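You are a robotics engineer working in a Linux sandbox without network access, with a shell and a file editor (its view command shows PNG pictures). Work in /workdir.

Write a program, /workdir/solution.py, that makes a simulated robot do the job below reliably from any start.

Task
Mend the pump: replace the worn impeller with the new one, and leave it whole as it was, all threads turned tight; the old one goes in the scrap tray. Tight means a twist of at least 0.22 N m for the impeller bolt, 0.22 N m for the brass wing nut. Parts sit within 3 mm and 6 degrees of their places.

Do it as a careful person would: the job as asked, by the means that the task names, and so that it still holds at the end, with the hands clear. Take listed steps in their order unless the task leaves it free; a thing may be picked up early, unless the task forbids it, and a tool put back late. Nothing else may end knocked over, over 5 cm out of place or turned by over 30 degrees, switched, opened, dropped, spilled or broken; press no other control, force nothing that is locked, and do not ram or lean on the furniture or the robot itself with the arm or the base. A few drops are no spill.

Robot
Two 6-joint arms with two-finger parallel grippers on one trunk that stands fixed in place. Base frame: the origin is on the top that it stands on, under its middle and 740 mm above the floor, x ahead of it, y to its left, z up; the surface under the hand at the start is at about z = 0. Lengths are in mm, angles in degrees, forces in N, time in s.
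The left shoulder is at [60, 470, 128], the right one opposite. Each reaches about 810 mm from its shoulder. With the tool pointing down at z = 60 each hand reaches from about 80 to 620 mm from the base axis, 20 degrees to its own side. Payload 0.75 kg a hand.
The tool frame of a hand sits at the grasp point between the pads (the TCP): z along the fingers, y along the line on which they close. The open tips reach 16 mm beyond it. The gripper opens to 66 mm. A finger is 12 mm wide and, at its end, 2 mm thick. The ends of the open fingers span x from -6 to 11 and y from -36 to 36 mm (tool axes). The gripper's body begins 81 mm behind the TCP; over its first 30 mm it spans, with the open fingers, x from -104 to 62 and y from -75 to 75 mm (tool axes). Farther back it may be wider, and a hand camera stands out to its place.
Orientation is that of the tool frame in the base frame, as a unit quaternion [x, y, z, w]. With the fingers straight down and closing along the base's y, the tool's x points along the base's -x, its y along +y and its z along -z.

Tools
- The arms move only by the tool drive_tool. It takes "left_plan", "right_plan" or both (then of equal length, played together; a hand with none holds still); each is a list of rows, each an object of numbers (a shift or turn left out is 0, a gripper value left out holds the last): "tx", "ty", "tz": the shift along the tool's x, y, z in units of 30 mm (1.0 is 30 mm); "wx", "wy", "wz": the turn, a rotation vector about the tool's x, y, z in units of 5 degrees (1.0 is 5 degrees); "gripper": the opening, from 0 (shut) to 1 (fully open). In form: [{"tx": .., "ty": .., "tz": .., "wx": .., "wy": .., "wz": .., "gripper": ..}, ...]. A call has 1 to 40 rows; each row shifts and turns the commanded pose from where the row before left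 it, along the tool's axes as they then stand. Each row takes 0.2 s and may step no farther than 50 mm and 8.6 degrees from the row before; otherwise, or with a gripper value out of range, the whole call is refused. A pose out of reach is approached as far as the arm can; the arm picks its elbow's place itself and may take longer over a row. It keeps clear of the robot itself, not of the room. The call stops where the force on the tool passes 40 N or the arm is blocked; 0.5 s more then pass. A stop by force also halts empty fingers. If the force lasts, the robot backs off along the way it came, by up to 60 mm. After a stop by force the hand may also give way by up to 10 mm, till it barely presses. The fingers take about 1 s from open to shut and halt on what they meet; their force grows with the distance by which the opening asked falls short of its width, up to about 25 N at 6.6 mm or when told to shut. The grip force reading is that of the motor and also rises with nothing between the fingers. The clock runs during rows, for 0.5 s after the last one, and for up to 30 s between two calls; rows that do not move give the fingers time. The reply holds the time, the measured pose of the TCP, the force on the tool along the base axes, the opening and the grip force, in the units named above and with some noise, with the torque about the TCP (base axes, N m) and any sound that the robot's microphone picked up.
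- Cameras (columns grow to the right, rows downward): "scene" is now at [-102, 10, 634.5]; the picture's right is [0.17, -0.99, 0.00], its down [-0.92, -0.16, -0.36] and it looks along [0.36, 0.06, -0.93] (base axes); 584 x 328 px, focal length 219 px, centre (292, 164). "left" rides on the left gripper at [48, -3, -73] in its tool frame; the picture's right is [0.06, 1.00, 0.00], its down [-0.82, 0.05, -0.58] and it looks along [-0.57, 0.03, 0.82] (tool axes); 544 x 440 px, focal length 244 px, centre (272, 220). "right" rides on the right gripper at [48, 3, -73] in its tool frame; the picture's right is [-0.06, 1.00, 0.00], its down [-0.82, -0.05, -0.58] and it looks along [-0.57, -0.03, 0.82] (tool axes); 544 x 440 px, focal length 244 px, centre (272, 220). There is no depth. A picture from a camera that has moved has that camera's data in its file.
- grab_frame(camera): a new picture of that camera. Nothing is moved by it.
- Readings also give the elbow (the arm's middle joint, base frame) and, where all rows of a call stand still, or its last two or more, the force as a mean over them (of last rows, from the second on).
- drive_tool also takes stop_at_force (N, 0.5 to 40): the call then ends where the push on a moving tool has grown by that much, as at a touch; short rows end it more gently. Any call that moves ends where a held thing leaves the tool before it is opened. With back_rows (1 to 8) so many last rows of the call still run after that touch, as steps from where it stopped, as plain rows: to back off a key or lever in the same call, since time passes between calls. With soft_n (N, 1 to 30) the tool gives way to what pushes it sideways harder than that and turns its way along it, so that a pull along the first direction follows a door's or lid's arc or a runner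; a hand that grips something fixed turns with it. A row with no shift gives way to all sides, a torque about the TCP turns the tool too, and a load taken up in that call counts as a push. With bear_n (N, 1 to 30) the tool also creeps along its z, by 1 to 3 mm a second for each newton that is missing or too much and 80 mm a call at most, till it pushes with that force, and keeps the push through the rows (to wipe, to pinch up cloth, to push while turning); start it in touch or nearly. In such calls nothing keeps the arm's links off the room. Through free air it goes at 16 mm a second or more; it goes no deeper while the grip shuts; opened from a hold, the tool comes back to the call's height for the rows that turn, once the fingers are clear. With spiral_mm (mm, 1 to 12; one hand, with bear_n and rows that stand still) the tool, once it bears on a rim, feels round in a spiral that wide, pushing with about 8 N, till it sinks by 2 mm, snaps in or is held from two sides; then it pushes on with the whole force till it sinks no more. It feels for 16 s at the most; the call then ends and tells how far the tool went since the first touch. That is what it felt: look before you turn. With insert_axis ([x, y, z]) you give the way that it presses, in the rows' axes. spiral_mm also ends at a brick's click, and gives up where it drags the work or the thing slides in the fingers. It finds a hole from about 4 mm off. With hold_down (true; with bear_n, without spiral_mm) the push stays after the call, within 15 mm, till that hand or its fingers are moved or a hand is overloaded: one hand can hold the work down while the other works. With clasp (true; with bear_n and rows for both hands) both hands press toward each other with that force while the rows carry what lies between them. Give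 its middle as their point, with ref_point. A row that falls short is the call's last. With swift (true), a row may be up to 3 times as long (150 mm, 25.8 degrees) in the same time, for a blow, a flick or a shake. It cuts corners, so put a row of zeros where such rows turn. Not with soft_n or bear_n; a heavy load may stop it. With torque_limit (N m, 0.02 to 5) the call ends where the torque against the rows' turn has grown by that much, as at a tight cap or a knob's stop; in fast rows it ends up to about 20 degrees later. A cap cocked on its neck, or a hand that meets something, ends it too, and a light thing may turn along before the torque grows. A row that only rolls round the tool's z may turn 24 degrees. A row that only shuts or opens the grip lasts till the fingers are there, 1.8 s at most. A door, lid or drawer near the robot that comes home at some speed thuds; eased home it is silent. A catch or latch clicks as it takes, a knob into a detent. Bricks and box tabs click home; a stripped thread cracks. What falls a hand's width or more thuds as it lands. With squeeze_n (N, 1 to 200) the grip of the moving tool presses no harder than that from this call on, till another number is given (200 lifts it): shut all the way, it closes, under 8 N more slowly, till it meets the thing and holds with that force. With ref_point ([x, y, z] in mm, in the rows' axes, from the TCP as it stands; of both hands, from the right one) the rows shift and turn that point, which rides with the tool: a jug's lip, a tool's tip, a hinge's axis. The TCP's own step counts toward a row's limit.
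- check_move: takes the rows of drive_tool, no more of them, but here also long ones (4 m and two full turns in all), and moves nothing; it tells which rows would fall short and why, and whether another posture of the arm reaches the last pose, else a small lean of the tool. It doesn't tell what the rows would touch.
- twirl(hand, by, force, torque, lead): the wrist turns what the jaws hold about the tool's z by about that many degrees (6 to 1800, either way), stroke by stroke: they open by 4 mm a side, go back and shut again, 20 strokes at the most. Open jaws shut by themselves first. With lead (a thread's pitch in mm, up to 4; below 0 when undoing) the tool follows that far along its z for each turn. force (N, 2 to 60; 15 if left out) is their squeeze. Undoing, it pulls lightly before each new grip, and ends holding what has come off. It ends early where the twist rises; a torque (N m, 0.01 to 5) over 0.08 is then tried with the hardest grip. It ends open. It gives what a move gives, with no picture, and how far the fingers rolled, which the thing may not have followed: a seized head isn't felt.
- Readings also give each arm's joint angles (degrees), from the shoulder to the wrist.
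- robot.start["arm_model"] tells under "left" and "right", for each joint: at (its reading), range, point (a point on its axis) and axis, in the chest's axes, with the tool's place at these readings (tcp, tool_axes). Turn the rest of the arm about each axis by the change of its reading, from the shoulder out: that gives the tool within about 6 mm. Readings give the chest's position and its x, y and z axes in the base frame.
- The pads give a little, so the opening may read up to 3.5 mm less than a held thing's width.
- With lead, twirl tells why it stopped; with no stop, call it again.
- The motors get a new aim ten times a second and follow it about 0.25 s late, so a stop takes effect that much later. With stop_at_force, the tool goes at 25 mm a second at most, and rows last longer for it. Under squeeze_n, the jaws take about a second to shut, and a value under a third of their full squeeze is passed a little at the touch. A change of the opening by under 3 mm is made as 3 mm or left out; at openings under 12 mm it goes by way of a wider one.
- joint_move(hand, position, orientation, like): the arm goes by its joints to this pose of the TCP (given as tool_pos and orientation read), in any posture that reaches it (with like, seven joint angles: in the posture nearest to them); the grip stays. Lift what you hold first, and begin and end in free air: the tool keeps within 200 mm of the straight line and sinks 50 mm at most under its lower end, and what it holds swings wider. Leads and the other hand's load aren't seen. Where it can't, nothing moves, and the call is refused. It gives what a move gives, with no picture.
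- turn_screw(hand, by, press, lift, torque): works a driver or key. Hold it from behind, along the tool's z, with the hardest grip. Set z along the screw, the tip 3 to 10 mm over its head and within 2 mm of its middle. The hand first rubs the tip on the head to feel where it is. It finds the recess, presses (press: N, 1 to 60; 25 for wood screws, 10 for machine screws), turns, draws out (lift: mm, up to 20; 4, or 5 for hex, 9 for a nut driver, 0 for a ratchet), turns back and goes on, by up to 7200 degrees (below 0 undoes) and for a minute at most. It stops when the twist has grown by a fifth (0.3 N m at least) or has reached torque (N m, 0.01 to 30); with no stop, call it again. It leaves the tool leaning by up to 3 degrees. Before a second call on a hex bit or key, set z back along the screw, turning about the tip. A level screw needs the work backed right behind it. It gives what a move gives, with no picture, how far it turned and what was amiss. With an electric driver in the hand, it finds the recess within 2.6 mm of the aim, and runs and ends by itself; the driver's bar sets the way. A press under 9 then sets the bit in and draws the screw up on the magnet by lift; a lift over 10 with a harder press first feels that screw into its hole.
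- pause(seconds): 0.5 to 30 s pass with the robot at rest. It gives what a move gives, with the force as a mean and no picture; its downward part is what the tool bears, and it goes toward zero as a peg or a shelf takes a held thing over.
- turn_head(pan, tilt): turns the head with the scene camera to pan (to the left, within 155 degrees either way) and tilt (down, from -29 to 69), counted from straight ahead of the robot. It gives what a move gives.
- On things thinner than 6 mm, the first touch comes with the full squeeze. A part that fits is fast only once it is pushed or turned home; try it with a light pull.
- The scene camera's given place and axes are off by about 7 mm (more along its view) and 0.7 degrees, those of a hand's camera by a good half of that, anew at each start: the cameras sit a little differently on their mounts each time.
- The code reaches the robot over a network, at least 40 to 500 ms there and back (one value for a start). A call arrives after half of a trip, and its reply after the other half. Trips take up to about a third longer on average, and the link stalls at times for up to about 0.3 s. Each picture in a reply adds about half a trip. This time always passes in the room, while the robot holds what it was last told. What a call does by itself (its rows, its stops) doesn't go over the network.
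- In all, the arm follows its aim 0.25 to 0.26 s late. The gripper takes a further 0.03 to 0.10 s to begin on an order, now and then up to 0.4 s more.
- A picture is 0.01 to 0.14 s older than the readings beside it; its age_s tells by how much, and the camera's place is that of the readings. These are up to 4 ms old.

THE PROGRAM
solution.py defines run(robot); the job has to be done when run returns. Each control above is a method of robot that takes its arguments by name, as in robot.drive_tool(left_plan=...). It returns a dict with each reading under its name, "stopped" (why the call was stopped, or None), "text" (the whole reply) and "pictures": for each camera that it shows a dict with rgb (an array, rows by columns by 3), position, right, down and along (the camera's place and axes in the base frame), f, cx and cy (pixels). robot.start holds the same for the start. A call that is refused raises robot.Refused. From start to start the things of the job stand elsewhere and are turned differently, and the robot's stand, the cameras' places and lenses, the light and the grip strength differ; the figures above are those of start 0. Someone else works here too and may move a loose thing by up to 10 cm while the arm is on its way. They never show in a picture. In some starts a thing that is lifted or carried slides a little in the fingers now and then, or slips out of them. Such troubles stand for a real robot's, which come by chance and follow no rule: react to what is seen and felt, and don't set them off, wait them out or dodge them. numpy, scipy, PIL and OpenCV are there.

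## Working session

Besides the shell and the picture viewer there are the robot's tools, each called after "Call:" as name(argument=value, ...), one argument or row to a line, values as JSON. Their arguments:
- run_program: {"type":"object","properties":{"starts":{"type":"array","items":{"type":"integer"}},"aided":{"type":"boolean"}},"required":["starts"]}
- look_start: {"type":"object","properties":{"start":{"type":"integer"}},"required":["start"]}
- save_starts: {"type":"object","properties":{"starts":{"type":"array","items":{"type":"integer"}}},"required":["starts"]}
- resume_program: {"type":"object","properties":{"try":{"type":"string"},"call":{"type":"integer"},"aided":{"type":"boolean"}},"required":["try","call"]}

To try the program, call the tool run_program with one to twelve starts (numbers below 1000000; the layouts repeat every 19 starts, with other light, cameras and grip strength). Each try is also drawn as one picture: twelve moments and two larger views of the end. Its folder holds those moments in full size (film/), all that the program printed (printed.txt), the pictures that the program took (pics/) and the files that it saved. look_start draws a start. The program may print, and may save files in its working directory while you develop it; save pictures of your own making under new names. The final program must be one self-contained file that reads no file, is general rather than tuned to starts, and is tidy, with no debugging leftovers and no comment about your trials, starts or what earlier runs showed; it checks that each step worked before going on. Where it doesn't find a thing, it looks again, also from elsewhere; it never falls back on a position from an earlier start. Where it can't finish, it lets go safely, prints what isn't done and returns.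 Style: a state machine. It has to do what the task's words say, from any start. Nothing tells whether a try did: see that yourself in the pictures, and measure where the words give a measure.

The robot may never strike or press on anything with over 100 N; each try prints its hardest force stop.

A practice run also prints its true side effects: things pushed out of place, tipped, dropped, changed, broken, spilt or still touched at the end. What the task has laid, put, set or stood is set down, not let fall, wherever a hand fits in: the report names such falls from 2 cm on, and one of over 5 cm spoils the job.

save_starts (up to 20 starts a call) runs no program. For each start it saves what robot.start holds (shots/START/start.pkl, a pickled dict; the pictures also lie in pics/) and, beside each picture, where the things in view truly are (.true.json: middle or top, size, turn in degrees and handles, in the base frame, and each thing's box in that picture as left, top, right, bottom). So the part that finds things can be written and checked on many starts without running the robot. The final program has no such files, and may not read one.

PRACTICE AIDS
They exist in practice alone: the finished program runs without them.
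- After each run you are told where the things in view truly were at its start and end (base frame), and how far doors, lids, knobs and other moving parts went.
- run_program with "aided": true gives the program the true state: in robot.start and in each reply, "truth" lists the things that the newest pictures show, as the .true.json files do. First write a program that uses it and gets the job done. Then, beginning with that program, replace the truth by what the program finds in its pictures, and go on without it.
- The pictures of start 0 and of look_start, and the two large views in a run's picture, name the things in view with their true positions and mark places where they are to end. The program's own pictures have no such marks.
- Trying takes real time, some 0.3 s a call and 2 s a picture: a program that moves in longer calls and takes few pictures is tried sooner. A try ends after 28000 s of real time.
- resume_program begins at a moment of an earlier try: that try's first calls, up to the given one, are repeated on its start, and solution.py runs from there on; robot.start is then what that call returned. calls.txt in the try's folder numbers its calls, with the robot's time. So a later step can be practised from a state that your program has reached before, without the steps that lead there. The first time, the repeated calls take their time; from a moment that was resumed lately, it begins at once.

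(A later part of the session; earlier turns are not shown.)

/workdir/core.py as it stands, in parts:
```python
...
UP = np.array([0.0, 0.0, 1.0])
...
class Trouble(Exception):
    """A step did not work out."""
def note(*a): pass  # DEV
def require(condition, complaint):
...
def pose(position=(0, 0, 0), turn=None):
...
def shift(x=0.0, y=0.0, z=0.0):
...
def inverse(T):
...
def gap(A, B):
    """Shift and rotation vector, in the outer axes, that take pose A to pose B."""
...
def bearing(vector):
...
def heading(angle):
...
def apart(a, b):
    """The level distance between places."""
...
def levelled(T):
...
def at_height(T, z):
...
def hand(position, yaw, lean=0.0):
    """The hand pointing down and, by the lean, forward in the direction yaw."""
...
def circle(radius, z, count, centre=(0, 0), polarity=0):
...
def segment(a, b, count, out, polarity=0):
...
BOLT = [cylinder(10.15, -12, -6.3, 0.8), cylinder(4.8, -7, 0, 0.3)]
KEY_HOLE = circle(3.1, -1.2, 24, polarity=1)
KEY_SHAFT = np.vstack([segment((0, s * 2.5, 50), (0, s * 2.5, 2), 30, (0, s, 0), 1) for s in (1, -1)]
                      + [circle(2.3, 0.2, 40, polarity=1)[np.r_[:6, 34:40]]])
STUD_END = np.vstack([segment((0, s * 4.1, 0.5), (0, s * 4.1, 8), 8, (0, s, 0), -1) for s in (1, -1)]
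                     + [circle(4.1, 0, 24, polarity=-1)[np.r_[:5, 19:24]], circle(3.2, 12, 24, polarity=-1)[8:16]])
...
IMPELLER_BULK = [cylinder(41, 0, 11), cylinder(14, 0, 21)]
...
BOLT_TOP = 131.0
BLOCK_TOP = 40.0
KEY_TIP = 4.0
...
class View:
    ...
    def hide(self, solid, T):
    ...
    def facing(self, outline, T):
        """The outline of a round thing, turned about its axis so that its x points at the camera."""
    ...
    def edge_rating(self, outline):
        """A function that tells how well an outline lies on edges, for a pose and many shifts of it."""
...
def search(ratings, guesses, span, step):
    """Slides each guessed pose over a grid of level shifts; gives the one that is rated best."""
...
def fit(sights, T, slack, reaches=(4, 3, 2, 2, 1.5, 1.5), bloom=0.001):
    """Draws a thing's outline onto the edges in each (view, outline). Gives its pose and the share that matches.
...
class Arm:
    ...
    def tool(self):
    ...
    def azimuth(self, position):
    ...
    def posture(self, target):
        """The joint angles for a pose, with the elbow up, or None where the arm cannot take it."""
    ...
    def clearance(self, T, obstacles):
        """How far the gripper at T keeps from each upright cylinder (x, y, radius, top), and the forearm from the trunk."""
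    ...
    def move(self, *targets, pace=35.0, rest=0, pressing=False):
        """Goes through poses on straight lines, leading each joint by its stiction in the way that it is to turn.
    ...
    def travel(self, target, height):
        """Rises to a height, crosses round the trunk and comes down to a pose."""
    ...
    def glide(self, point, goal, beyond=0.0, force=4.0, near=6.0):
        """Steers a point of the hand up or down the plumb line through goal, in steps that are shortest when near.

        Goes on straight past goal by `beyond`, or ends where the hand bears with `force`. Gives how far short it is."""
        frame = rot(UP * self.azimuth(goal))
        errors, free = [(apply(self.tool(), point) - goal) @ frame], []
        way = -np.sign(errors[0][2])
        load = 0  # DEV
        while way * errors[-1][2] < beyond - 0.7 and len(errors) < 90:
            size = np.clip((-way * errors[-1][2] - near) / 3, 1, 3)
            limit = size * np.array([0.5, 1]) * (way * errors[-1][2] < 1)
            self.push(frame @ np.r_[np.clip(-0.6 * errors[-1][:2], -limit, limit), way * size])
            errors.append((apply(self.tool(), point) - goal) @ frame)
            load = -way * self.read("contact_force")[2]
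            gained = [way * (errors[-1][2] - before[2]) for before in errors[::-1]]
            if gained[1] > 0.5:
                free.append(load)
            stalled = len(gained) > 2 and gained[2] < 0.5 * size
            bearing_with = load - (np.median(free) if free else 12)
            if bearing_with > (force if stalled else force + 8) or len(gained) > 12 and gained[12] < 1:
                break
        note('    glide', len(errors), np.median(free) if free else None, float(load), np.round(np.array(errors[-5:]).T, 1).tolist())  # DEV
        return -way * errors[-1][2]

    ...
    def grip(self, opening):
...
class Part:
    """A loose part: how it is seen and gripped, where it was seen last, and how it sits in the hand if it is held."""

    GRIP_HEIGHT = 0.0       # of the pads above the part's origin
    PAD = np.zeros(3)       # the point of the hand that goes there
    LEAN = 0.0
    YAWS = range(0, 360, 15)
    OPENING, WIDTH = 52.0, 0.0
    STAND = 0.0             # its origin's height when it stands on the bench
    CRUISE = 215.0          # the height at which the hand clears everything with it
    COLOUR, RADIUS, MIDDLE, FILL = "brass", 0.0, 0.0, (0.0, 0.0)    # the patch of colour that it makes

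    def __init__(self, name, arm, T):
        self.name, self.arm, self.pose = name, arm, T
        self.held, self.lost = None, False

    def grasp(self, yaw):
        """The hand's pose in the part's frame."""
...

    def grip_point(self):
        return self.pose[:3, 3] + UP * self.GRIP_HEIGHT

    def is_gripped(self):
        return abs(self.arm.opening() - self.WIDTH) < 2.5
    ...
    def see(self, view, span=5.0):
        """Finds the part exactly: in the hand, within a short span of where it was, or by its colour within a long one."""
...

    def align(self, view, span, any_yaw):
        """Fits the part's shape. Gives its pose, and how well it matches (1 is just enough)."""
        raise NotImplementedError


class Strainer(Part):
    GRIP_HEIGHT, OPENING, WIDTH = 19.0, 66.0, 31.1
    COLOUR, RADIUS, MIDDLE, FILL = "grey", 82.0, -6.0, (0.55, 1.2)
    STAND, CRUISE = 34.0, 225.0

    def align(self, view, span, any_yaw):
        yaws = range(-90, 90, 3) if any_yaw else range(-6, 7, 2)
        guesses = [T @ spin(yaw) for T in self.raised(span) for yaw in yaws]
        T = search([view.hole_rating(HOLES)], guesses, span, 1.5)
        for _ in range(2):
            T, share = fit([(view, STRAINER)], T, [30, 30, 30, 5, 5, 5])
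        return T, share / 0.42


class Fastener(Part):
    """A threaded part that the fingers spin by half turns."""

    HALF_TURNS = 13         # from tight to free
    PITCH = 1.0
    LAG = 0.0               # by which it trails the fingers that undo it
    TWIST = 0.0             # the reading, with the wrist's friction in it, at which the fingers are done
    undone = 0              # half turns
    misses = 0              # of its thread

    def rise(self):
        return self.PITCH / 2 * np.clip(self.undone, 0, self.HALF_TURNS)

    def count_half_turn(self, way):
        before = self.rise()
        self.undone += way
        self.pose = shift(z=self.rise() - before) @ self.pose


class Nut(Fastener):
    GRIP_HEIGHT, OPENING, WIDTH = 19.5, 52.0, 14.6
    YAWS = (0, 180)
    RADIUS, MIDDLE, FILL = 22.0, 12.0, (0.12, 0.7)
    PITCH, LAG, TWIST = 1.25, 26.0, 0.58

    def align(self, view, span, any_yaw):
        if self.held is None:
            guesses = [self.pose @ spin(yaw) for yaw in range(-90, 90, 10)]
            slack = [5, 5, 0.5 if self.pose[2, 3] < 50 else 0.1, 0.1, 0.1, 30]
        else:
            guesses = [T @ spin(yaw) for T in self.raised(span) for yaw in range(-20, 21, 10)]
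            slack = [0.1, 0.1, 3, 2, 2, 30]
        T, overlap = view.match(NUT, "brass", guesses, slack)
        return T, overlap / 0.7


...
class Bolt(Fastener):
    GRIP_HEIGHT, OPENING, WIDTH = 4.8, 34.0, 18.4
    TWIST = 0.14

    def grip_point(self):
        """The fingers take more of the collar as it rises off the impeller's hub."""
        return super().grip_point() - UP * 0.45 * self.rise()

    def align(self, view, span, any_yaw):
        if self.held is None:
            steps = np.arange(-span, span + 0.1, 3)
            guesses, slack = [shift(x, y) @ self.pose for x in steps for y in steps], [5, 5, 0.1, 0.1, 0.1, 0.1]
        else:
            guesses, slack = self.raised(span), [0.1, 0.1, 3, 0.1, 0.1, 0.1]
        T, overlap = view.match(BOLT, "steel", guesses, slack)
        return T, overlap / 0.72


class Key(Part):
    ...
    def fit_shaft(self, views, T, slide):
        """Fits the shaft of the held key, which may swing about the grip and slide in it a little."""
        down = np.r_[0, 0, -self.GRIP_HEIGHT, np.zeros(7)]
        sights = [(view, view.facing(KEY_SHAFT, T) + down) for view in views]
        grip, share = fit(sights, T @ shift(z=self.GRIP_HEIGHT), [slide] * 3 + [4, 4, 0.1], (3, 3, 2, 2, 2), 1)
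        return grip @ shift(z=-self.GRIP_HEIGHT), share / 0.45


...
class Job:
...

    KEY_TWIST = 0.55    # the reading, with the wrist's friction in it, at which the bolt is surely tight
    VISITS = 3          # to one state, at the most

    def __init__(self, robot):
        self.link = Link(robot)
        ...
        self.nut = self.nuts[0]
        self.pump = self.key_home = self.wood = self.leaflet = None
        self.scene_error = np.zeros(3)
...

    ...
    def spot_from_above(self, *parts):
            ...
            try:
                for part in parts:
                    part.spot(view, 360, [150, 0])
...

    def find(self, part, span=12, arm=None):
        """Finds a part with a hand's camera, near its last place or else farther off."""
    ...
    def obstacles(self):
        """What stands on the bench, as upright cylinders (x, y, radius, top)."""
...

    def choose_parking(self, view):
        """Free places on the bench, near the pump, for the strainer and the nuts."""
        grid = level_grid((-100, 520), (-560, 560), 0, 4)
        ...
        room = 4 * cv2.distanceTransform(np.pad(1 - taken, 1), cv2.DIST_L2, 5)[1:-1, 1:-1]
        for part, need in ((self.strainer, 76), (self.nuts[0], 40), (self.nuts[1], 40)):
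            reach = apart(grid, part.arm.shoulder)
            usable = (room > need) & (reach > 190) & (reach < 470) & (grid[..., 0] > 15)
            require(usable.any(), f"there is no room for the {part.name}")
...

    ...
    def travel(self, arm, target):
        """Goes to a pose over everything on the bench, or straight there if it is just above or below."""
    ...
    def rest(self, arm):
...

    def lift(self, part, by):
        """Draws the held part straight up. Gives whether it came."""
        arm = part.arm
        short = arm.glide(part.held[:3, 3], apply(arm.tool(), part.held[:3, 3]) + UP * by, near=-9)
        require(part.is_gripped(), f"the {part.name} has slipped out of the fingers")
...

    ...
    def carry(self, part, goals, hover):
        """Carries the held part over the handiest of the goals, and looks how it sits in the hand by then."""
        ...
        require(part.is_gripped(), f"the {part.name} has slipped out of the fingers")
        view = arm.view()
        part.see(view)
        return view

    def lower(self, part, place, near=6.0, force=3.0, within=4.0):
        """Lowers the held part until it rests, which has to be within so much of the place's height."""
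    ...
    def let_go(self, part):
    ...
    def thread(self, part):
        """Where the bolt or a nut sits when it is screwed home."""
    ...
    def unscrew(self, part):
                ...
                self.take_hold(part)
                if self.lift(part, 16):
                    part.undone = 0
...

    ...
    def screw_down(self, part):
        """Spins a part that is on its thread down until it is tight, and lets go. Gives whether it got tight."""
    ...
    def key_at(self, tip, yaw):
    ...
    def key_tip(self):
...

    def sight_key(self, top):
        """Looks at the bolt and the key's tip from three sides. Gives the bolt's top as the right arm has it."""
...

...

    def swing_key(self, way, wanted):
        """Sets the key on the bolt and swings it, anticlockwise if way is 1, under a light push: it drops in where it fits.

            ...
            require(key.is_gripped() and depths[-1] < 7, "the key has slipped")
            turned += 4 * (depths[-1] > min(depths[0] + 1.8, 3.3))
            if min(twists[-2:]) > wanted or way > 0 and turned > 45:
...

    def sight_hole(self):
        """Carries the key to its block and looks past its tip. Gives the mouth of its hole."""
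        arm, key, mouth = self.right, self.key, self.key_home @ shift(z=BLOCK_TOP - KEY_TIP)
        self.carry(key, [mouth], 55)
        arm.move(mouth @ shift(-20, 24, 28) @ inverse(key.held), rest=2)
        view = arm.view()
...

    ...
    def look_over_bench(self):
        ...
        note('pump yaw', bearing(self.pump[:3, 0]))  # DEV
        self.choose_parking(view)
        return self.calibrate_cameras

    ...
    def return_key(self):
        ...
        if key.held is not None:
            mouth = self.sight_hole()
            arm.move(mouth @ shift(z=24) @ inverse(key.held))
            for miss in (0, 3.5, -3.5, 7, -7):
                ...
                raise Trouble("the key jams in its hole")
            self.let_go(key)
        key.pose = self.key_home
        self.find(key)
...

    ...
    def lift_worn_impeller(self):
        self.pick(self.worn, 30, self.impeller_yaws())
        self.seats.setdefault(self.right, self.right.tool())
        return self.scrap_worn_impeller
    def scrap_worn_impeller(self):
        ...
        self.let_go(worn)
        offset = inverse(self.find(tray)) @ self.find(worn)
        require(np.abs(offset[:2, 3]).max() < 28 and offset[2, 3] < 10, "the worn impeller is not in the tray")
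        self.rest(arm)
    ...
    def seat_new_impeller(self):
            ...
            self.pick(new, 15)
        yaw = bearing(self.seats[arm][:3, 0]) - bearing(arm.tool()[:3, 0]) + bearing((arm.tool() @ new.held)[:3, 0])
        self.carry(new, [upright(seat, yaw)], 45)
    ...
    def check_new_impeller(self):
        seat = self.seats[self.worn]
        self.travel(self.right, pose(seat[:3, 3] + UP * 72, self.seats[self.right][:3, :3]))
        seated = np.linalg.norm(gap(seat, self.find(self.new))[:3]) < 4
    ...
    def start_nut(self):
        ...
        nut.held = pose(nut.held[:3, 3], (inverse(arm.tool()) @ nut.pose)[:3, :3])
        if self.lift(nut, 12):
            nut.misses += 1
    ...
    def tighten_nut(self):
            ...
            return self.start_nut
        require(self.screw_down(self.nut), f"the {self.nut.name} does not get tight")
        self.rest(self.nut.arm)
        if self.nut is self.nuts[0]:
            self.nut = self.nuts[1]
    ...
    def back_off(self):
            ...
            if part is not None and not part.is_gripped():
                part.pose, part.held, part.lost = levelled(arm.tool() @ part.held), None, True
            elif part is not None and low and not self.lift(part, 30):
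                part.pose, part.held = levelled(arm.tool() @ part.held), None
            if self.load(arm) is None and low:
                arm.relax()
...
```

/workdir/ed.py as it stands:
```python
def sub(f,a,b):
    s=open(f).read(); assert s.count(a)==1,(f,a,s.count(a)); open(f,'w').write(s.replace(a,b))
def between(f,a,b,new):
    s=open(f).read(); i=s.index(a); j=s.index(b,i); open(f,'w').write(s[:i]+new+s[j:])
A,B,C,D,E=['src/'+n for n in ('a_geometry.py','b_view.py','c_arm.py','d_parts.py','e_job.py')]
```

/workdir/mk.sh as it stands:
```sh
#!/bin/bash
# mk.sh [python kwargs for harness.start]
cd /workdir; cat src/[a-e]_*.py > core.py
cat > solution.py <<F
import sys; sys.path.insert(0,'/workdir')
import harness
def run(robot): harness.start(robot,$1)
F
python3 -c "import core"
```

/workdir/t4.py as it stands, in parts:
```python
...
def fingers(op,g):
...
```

View /workdir/v/a.png

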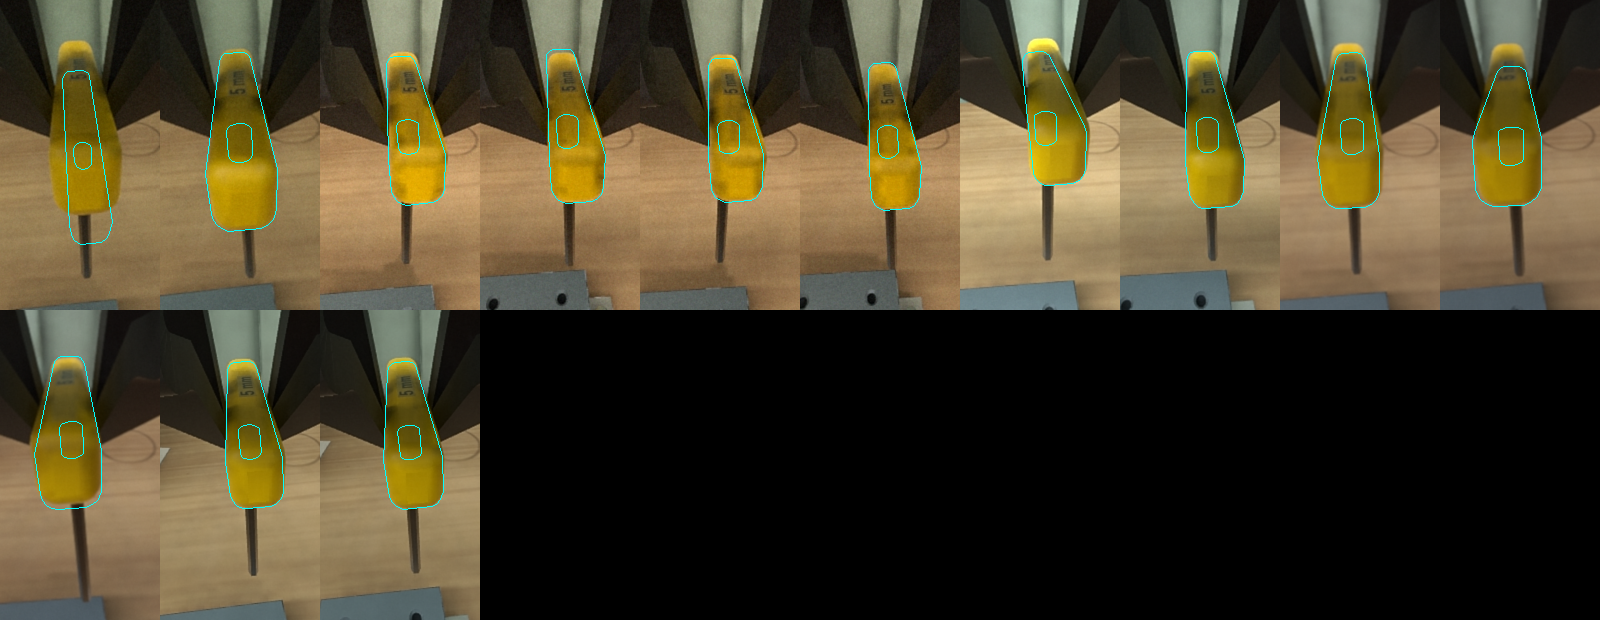

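```bash
cd /workdir && awk '/== loosen_bolt/{n++} n==2' runs/054_start27/log.txt | sed 's/  */ /g' | cut -c1-170 | head -24; sed -n '455,470p' runs/054_start27/calls.txt | cut -c1-200; ls runs/054_start27/pics | sed -n '1,400p' | grep -E "^4[5-7]" | head
```

```text
== loosen_bolt call 439 t 629.5
 glide 9 13.7 14.4 [[-1.0, -0.4, 0.2, 0.3, 0.3], [-0.2, -0.4, -0.6, -0.3, -0.3], [-10.7, -7.8, -5.3, -1.1, 1.8]]
 best -4.63 2
 see hex key [ 204.75 -142.01 87.56] 1 3.0 d [-0.58 -2.92 0.11] 1.42
 glide 3 7.75 8.1 [[1.2, 2.9, 0.7], [-0.9, 1.1, 1.3], [10.1, 9.4, -3.1]]
 see impeller bolt [134.95 101.15 131.01] 0 0.0 d [-2.07 -0.15 0.01] 1.21
 see impeller bolt [138.23 103.47 131.01] 0 0.0 d [1.21 2.16 0.01] 1.24
 see impeller bolt [139.98 100.4 131. ] 0 0.0 d [ 2.97 -0.9 -0. ] 1.21
 sight [-0.25 4.54 8.79] d [ 0.88 4.81 -2.92 2.18 -0.73 0. ] 1.83 [-113, -43]
 glide 15 12.6 15.0 [[4.1, 4.0, 4.0, 3.9, 3.6], [0.5, 0.3, 0.4, 0.2, 0.2], [4.1, 4.1, 4.0, 4.0, 4.0]]
 glide 7 10.3 12.4 [[0.9, -1.6, -6.0, -5.9, -4.0], [-0.7, -0.9, -1.5, -1.7, -2.2], [-8.8, -9.3, -8.5, -1.5, 5.2]]
 glide 6 -7.5 -2.8 [[-3.3, -2.6, -2.4, -1.6, -1.1], [-1.4, -0.4, 0.6, 0.7, 0.6], [15.4, 15.6, 12.7, 12.9, 13.2]]
 glide 3 6.9 6.9 [[-1.1, 1.6, 1.0], [0.6, 0.4, 0.6], [0.7, 1.2, -4.9]]
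 glide 5 11.1 15.8 [[1.0, 0.9, 1.2, 1.4, 1.8], [0.6, 0.5, 0.3, 0.4, 0.2], [7.6, 4.9, 3.9, 3.9, 3.8]]
 glide 6 10.9 10.8 [[1.7, -0.2, -4.9, -4.3, -2.7], [0.1, 0.2, -1.3, -1.3, -1.4], [-8.7, -8.7, -8.6, -1.1, 4.1]]
 glide 7 -7.8 2.0 [[-1.9, -1.0, -1.0, 1.2, 2.2], [-1.0, 0.7, 0.7, 1.0, 1.1], [13.5, 12.6, 11.3, 11.5, 11.3]]
 glide 5 10.6 10.6 [[2.2, 2.1, 0.3, -1.9, -1.4], [1.1, 1.0, 0.6, 0.4, -0.3], [-1.2, -1.8, -2.3, -1.8, 4.1]]
 glide 11 7.6 12.6 [[0.5, 0.3, 0.3, 0.9, 1.0], [-0.3, -0.2, -0.1, -0.1, -0.1], [7.7, 5.3, 4.0, 4.0, 4.0]]
 glide 4 11.3 11.3 [[1.0, 0.7, -2.9, -2.1], [-0.1, -0.0, -0.1, -0.0], [-8.5, -8.5, -9.1, -0.7]]
 glide 9 7.5 12.7 [[0.9, 0.4, 1.2, 1.2, 1.4], [0.2, 0.1, -0.0, -0.1, -0.1], [9.9, 7.1, 6.4, 6.3, 6.4]]
TROUBLE the key has missed the socket
455 658.0 s drive_tool
456 659.2 s drive_tool
457 666.5 s drive_tool
458 666.8 s grab_frame
459 670.9 s drive_tool
460 671.1 s grab_frame
461 675.2 s drive_tool
462 675.5 s grab_frame
463 678.0 s drive_tool
464 678.9 s drive_tool
465 679.8 s drive_tool
466 680.8 s drive_tool
467 681.7 s drive_tool
468 682.6 s drive_tool
469 683.5 s drive_tool
470 684.5 s drive_tool
```

```bash
cd /workdir && export OMP_NUM_THREADS=1 && cat t61.py && python3 t61.py 054_start27:0 054_start27:1 054_start27:2 054_start30:1
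```

```text
from off import *
from vis0 import show
import sys
ims=[]
for run,k in [a.split(':') for a in sys.argv[1:]]:
    R=raw(run); ns=[n for n in sorted(R) if any('key' in t['name'] and t.get('foot_top_z',[0])[0]>120 and t['foot_top_z'][0]<150 and abs(t['centre'][1])<120 for t in R[n][6] or [])]
    for n in ns[3*int(k):3*int(k)+3]:
        im=cv2.imread(glob.glob(f'runs/{run}/v/{n:04d}.jpg')[0])[...,::-1]; rgb=cv2.imdecode(R[n][0],1)
        m=(im[...,1]>200)&(im[...,0]<90)&(im[...,2]>200); y,x=np.nonzero(m); c=[int(np.median(y))//2+8,int(np.median(x))//2]
        a=cv2.resize(rgb[c[0]-36:c[0]+36,c[1]-24:c[1]+24],None,fx=5,fy=5,interpolation=cv2.INTER_CUBIC)
        b=cv2.resize(im[2*c[0]-72:2*c[0]+72,2*c[1]-48:2*c[1]+48],(240,360),interpolation=cv2.INTER_CUBIC)
        ims+= [a[::-1,::-1],b[::-1,::-1]]
show(ims,6)
```

View /workdir/v/a.png

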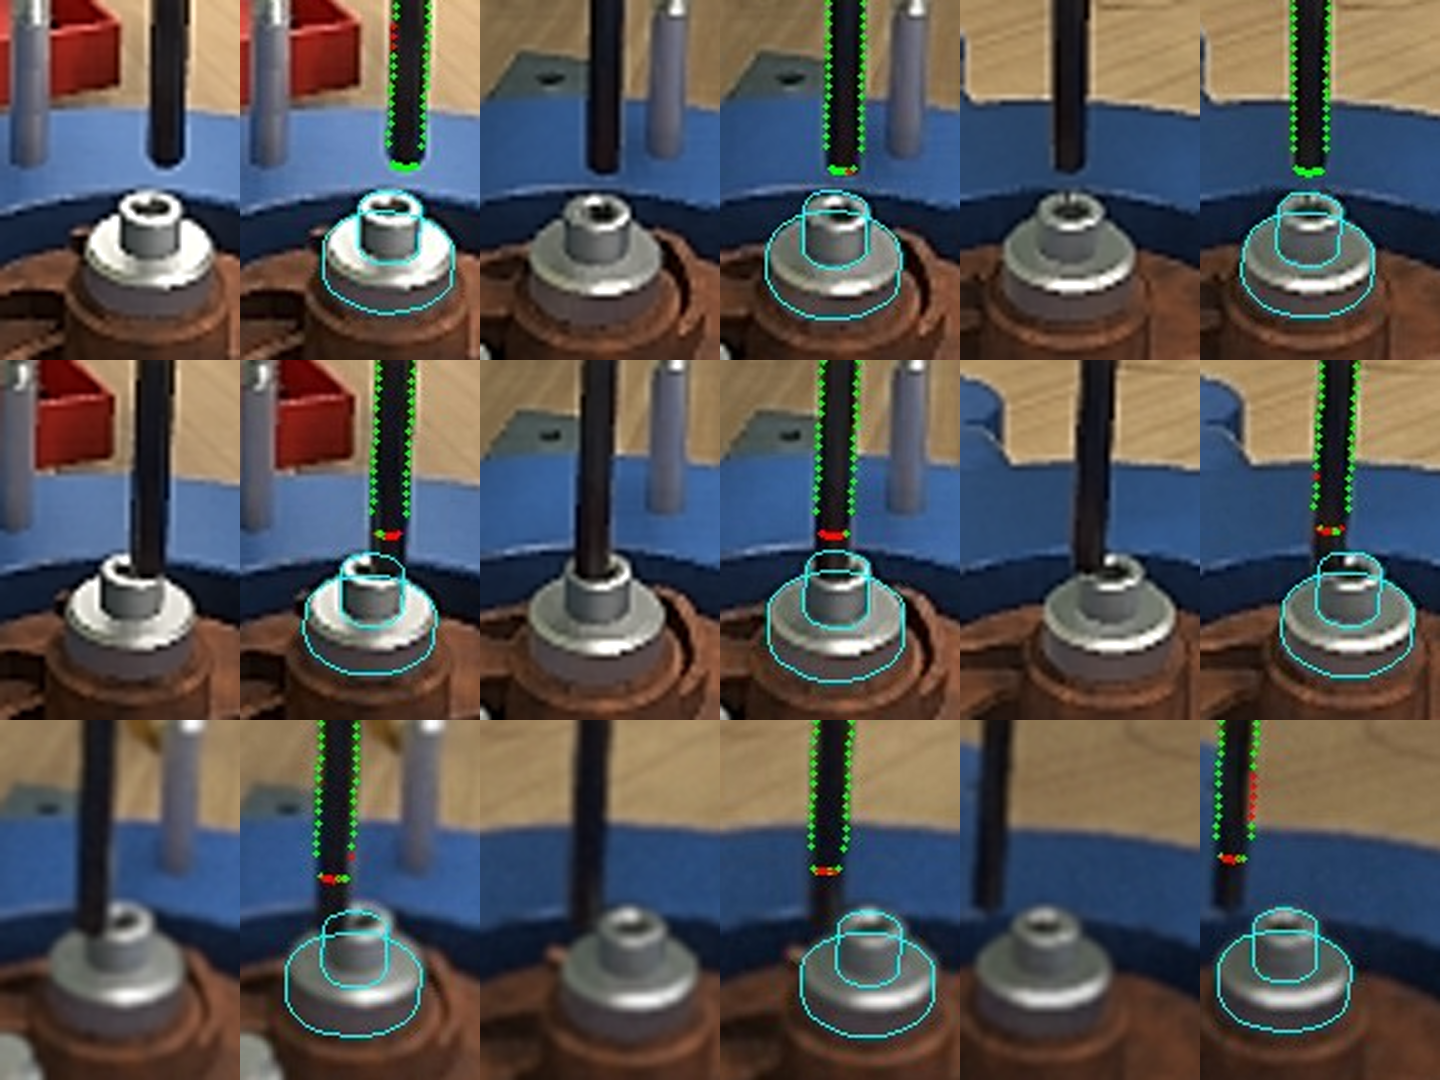

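```bash
cd /workdir && rm -rf src_054 && cp -r src src_054 && cat > e3.py <<'F'
from ed import *
sub(A,'BLOCK_TOP = 40.0','BLOCK_TOP = 34.0')
sub(A,'''KEY_SHAFT = np.vstack([segment((0, s * 2.5, 50), (0, s * 2.5, 2), 30, (0, s, 0), 1) for s in (1, -1)]
                      + [circle(2.3, 0.2, 40, polarity=1)[np.r_[:6, 34:40]]])
''','''KEY_END = circle(2.3, 0.2, 40, polarity=1)[np.r_[:6, 34:40]]
KEY_SHAFT = np.vstack([segment((0, s * 2.5, 50), (0, s * 2.5, 2), 30, (0, s, 0), 1) for s in (1, -1)] + [KEY_END])
''')
sub(C,'way = -np.sign(errors[0][2])','way = -1 if beyond > 1 else -np.sign(errors[0][2])')
sub(C,'''        Goes on straight past goal by `beyond`, or ends''','''        Goes on straight down past goal by `beyond`, or ends''')
sub(C,'(np.median(free) if free else 12)','(max(np.median(free), 4) if free else 12)')
sub(D,'''    LAG = 0.0               # by''','''    SINK = 0.0              # the share of its rise by which the fingers take it deeper
    LAG = 0.0               # by''')
sub(D,'''    misses = 0              # of its thread

''','''
''')
sub(D,'''        self.held, self.lost = None, False
''','''        self.held, self.lost, self.misses = None, False, 0
''')
sub(D,'''    def count_half_turn''','''    def grip_point(self):
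        return super().grip_point() - UP * self.SINK * self.rise()

    def count_half_turn''')
sub(D,'''    GRIP_HEIGHT, OPENING, WIDTH = 19.5, 52.0, 14.6
''','''    GRIP_HEIGHT, PAD, OPENING, WIDTH = 19.5, np.array([1, 0, 0]), 52.0, 14.6
''')
sub(D,'PITCH, LAG, TWIST = 1.25, 26.0, 0.58','PITCH, SINK, LAG, TWIST = 1.25, 0.35, 26.0, 0.58')
between(D,'    TWIST = 0.14\n','    def align(self, view, span, any_yaw):\n        if self.held is None:\n            steps','''    SINK, TWIST = 0.75, 0.14
    STAND = 22.0

''')
sub(D,'''    CRUISE = 215.0 ''','''    ROOM = 45.0             # the free radius that it needs there
    CRUISE = 215.0 ''')
sub(D,'STAND, CRUISE = 34.0, 225.0','STAND, ROOM, CRUISE = 34.0, 76.0, 225.0')
sub(D,'''        return grip @ shift(z=-self.GRIP_HEIGHT), share / 0.45
''','''        T = grip @ shift(z=-self.GRIP_HEIGHT)
        end_share = fit([(view, view.facing(KEY_END, T)) for view in views], T, [0.001] * 6, (2,), 1)[1]
        note('  shaft', float(share), float(end_share))  # DEV
        return T, min(share / 0.5, end_share / 0.4)
''')
# parking
sub(E,'''    def choose_parking(self, view):
        """Free places on the bench, near the pump, for the strainer and the nuts."""''','''    def choose_parking(self, view, *parts):
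        """Chooses free places on the bench, near the pump, for parts."""''')
sub(E,'''        for part, need in ((self.strainer, 76), (self.nuts[0], 40), (self.nuts[1], 40)):''','''        for part in parts:''')
sub(E,'(room > need)','(room > part.ROOM)')
sub(E,'''        self.choose_parking(view)
        return self.calibrate''','''        self.choose_parking(view, self.strainer, *self.nuts)
        return self.calibrate''')
sub(E,'''        self.choose_parking(view)
        return self.undo_nut''','''        self.choose_parking(view, self.strainer, *self.nuts)
        return self.undo_nut''')
sub(D,'''    YAWS = (0, 180)
    RADIUS''','''    YAWS, ROOM = (0, 180), 40.0
    RADIUS''')
sub(E,'''    def lift(self, part, by):
        """Draws the held part straight up. Gives whether it came."""''','''    def lift(self, part, by, force=10.0):
        """Draws the held part straight up, with no more than a force. Gives whether it came."""''')
sub(E,'UP * by, near=-9)','UP * by, force=force, near=-9)')
sub(E,'if self.lift(part, 16):','if self.lift(part, 16, force=4):')
sub(E,'if self.lift(nut, 12):','if self.lift(nut, 12, force=4):')
sub(E,'not self.lift(part, 30):','not self.lift(part, 30, force=6):')
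# key
between(E,'    def sight_key(self, top):','    def swing_key','''    def sight_key(self):
        """Looks at the bolt and the key's tip from three sides. Gives the bolt's top as the right arm has it.

        A small mismatch is put down to the arms, the rest to the key having slid in the fingers."""
        left, right, key, top, views = self.left, self.right, self.key, self.thread(self.bolt)[:3, 3], []
        looks = [hand(top - 80 * heading(yaw) + UP * 78, yaw, 45) for yaw in left.azimuth(top) + np.arange(-35, 36, 5)]
        looks = [T for T in looks if left.posture(T) is not None and left.clearance(T, self.obstacles()).min() > 5]
        require(len(looks) > 5, "there is no room to look at the key")
        left.grip(66)
        for look in (looks[0], looks[len(looks) // 2], looks[-1]):
            left.travel(look, Part.CRUISE * (apart(left.tool()[:3, 3], top) > 90))
            view, self.bolt.pose = left.view(), pose(top)
            view.hide(BOLT, self.bolt.see(view, 6))
            view.camera = inverse(right.tool()) @ pose(top - self.bolt.pose[:3, 3]) @ view.camera
            view.matched = (BOLT, pose(top))  # DEV
            views.append(view)
        for view in views:
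            view.camera = right.tool() @ view.camera
        felt = right.tool() @ key.held
        ratings = [view.edge_rating(view.facing(KEY_SHAFT, felt)) for view in views]
        seen = search(ratings, [shift(z=z) @ felt for z in np.arange(-15, 8.1, 0.7)], 14, 0.7)
        seen, share = key.fit_shaft(views, seen, 3)
        note('  sight', seen[:3, 3] - top, 'd', gap(felt, seen), float(share), [round(bearing(-T[:3, 0])) for T in (looks[0], looks[-1])])  # DEV
        require(share > 1, "the key's tip is not to be seen")
        mismatch = felt[:3, 3] - seen[:3, 3]
        mismatch /= max(np.linalg.norm(mismatch) / 3, 1)
        key.held = inverse(right.tool()) @ pose(mismatch) @ seen
        return top + mismatch

    def set_key(self, yaw):
        """Stands the key's tip in the mouth of the bolt's socket. Gives the bolt's top as the right arm has it."""
        arm, key, top = self.right, self.key, self.thread(self.bolt)[:3, 3]
        self.carry(key, [at_height(self.key_home, BLOCK_TOP)], 60)
        self.travel(arm, self.key_at(top + UP * 44, arm.azimuth(top)))
        arm.move(self.key_at(top + UP * 40, yaw))
        for height in (27, 14):
            arm.glide(key.held[:3, 3], top + UP * height, near=0)
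            top = self.sight_key()
            if apart(self.key_tip(), top) > 4 or self.key_tip()[2] < top[2] + height - 8:
                arm.move(self.key_at(top + UP * 27, yaw))
        for attempt in range(4):
            arm.glide(key.held[:3, 3], top + UP * 2.5, near=12)
            if apart(self.key_tip(), top) < 0.7 + 0.15 * attempt:
                break
            arm.glide(key.held[:3, 3], top + UP * 15, near=-9)
        short = arm.glide(key.held[:3, 3], top, beyond=7, near=9)
        self.rest(self.left)
        require(-5 < short < 1.5, "the key has missed the socket")
        return top

''')
sub(E,'turned += 4 * (depths[-1] > min(depths[0] + 1.8, 3.3))','turned += 4 * (turned > 0 or depths[-1] > min(depths[0] + 1.5, 2.3))')
sub(E,'self.carry(key, [mouth], 55)','self.carry(key, [mouth], 60)')
sub(E,'mouth @ shift(-20, 24, 28)','mouth @ shift(-20, 24, 32)')
between(E,'            mouth = self.sight_hole()\n','            self.let_go(key)\n','''            mouth = self.sight_hole() @ shift((0, 0, 2.5, -2.5)[key.misses % 4])
            arm.move(mouth @ shift(z=26) @ inverse(key.held))
            short = arm.glide(key.held[:3, 3], mouth[:3, 3], beyond=14, force=5)
            if short > -11:
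                key.held, key.misses = key.held @ shift(z=-short), key.misses + 1
                raise Trouble("the key has come down beside its hole")
            self.lower(key, np.r_[self.key_tip()[:2], self.key_home[2, 3]], near=3, force=4, within=14)
''')
sub(E,'''        offset = inverse(self.find(tray)) @ self.find(worn)
''','''        view = arm.view()
        view.hide(IMPELLER_BULK, worn.see(view, 12))
        offset = inverse(tray.see(view, 6)) @ worn.pose
''')
sub(E,"self.seats.setdefault(self.right, self.right.tool())","self.hand_at_shaft = self.right.tool() if self.hand_at_shaft is None else self.hand_at_shaft")
sub(E,"bearing(self.seats[arm][:3, 0])","bearing(self.hand_at_shaft[:3, 0])")
sub(E,"self.seats[self.right][:3, :3]","self.hand_at_shaft[:3, :3]")
sub(E,"self.pump = self.key_home = self.wood = self.leaflet = None","self.pump = self.key_home = self.hand_at_shaft = self.wood = self.leaflet = None")
sub(E,'''        require(self.screw_down(self.nut), f"the {self.nut.name} does not get tight")
''','''        require(self.screw_down(self.nut), f"the {self.nut.name} does not get tight")
        require(self.nut.undone < 5, f"the {self.nut.name} binds before it is home")
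''')
sub(E,'''                part.pose, part.held, part.lost = levelled(arm.tool() @ part.held), None, True
''','''                part.pose, part.held, part.lost = levelled(arm.tool() @ part.held), None, True
                with suppress(Trouble):
                    arm.grip(20)
''')
sub(E,'VISITS = 3 ','VISITS = 5 ')
F
python3 e3.py && ./mk.sh ""
```

```text
(no output)
```

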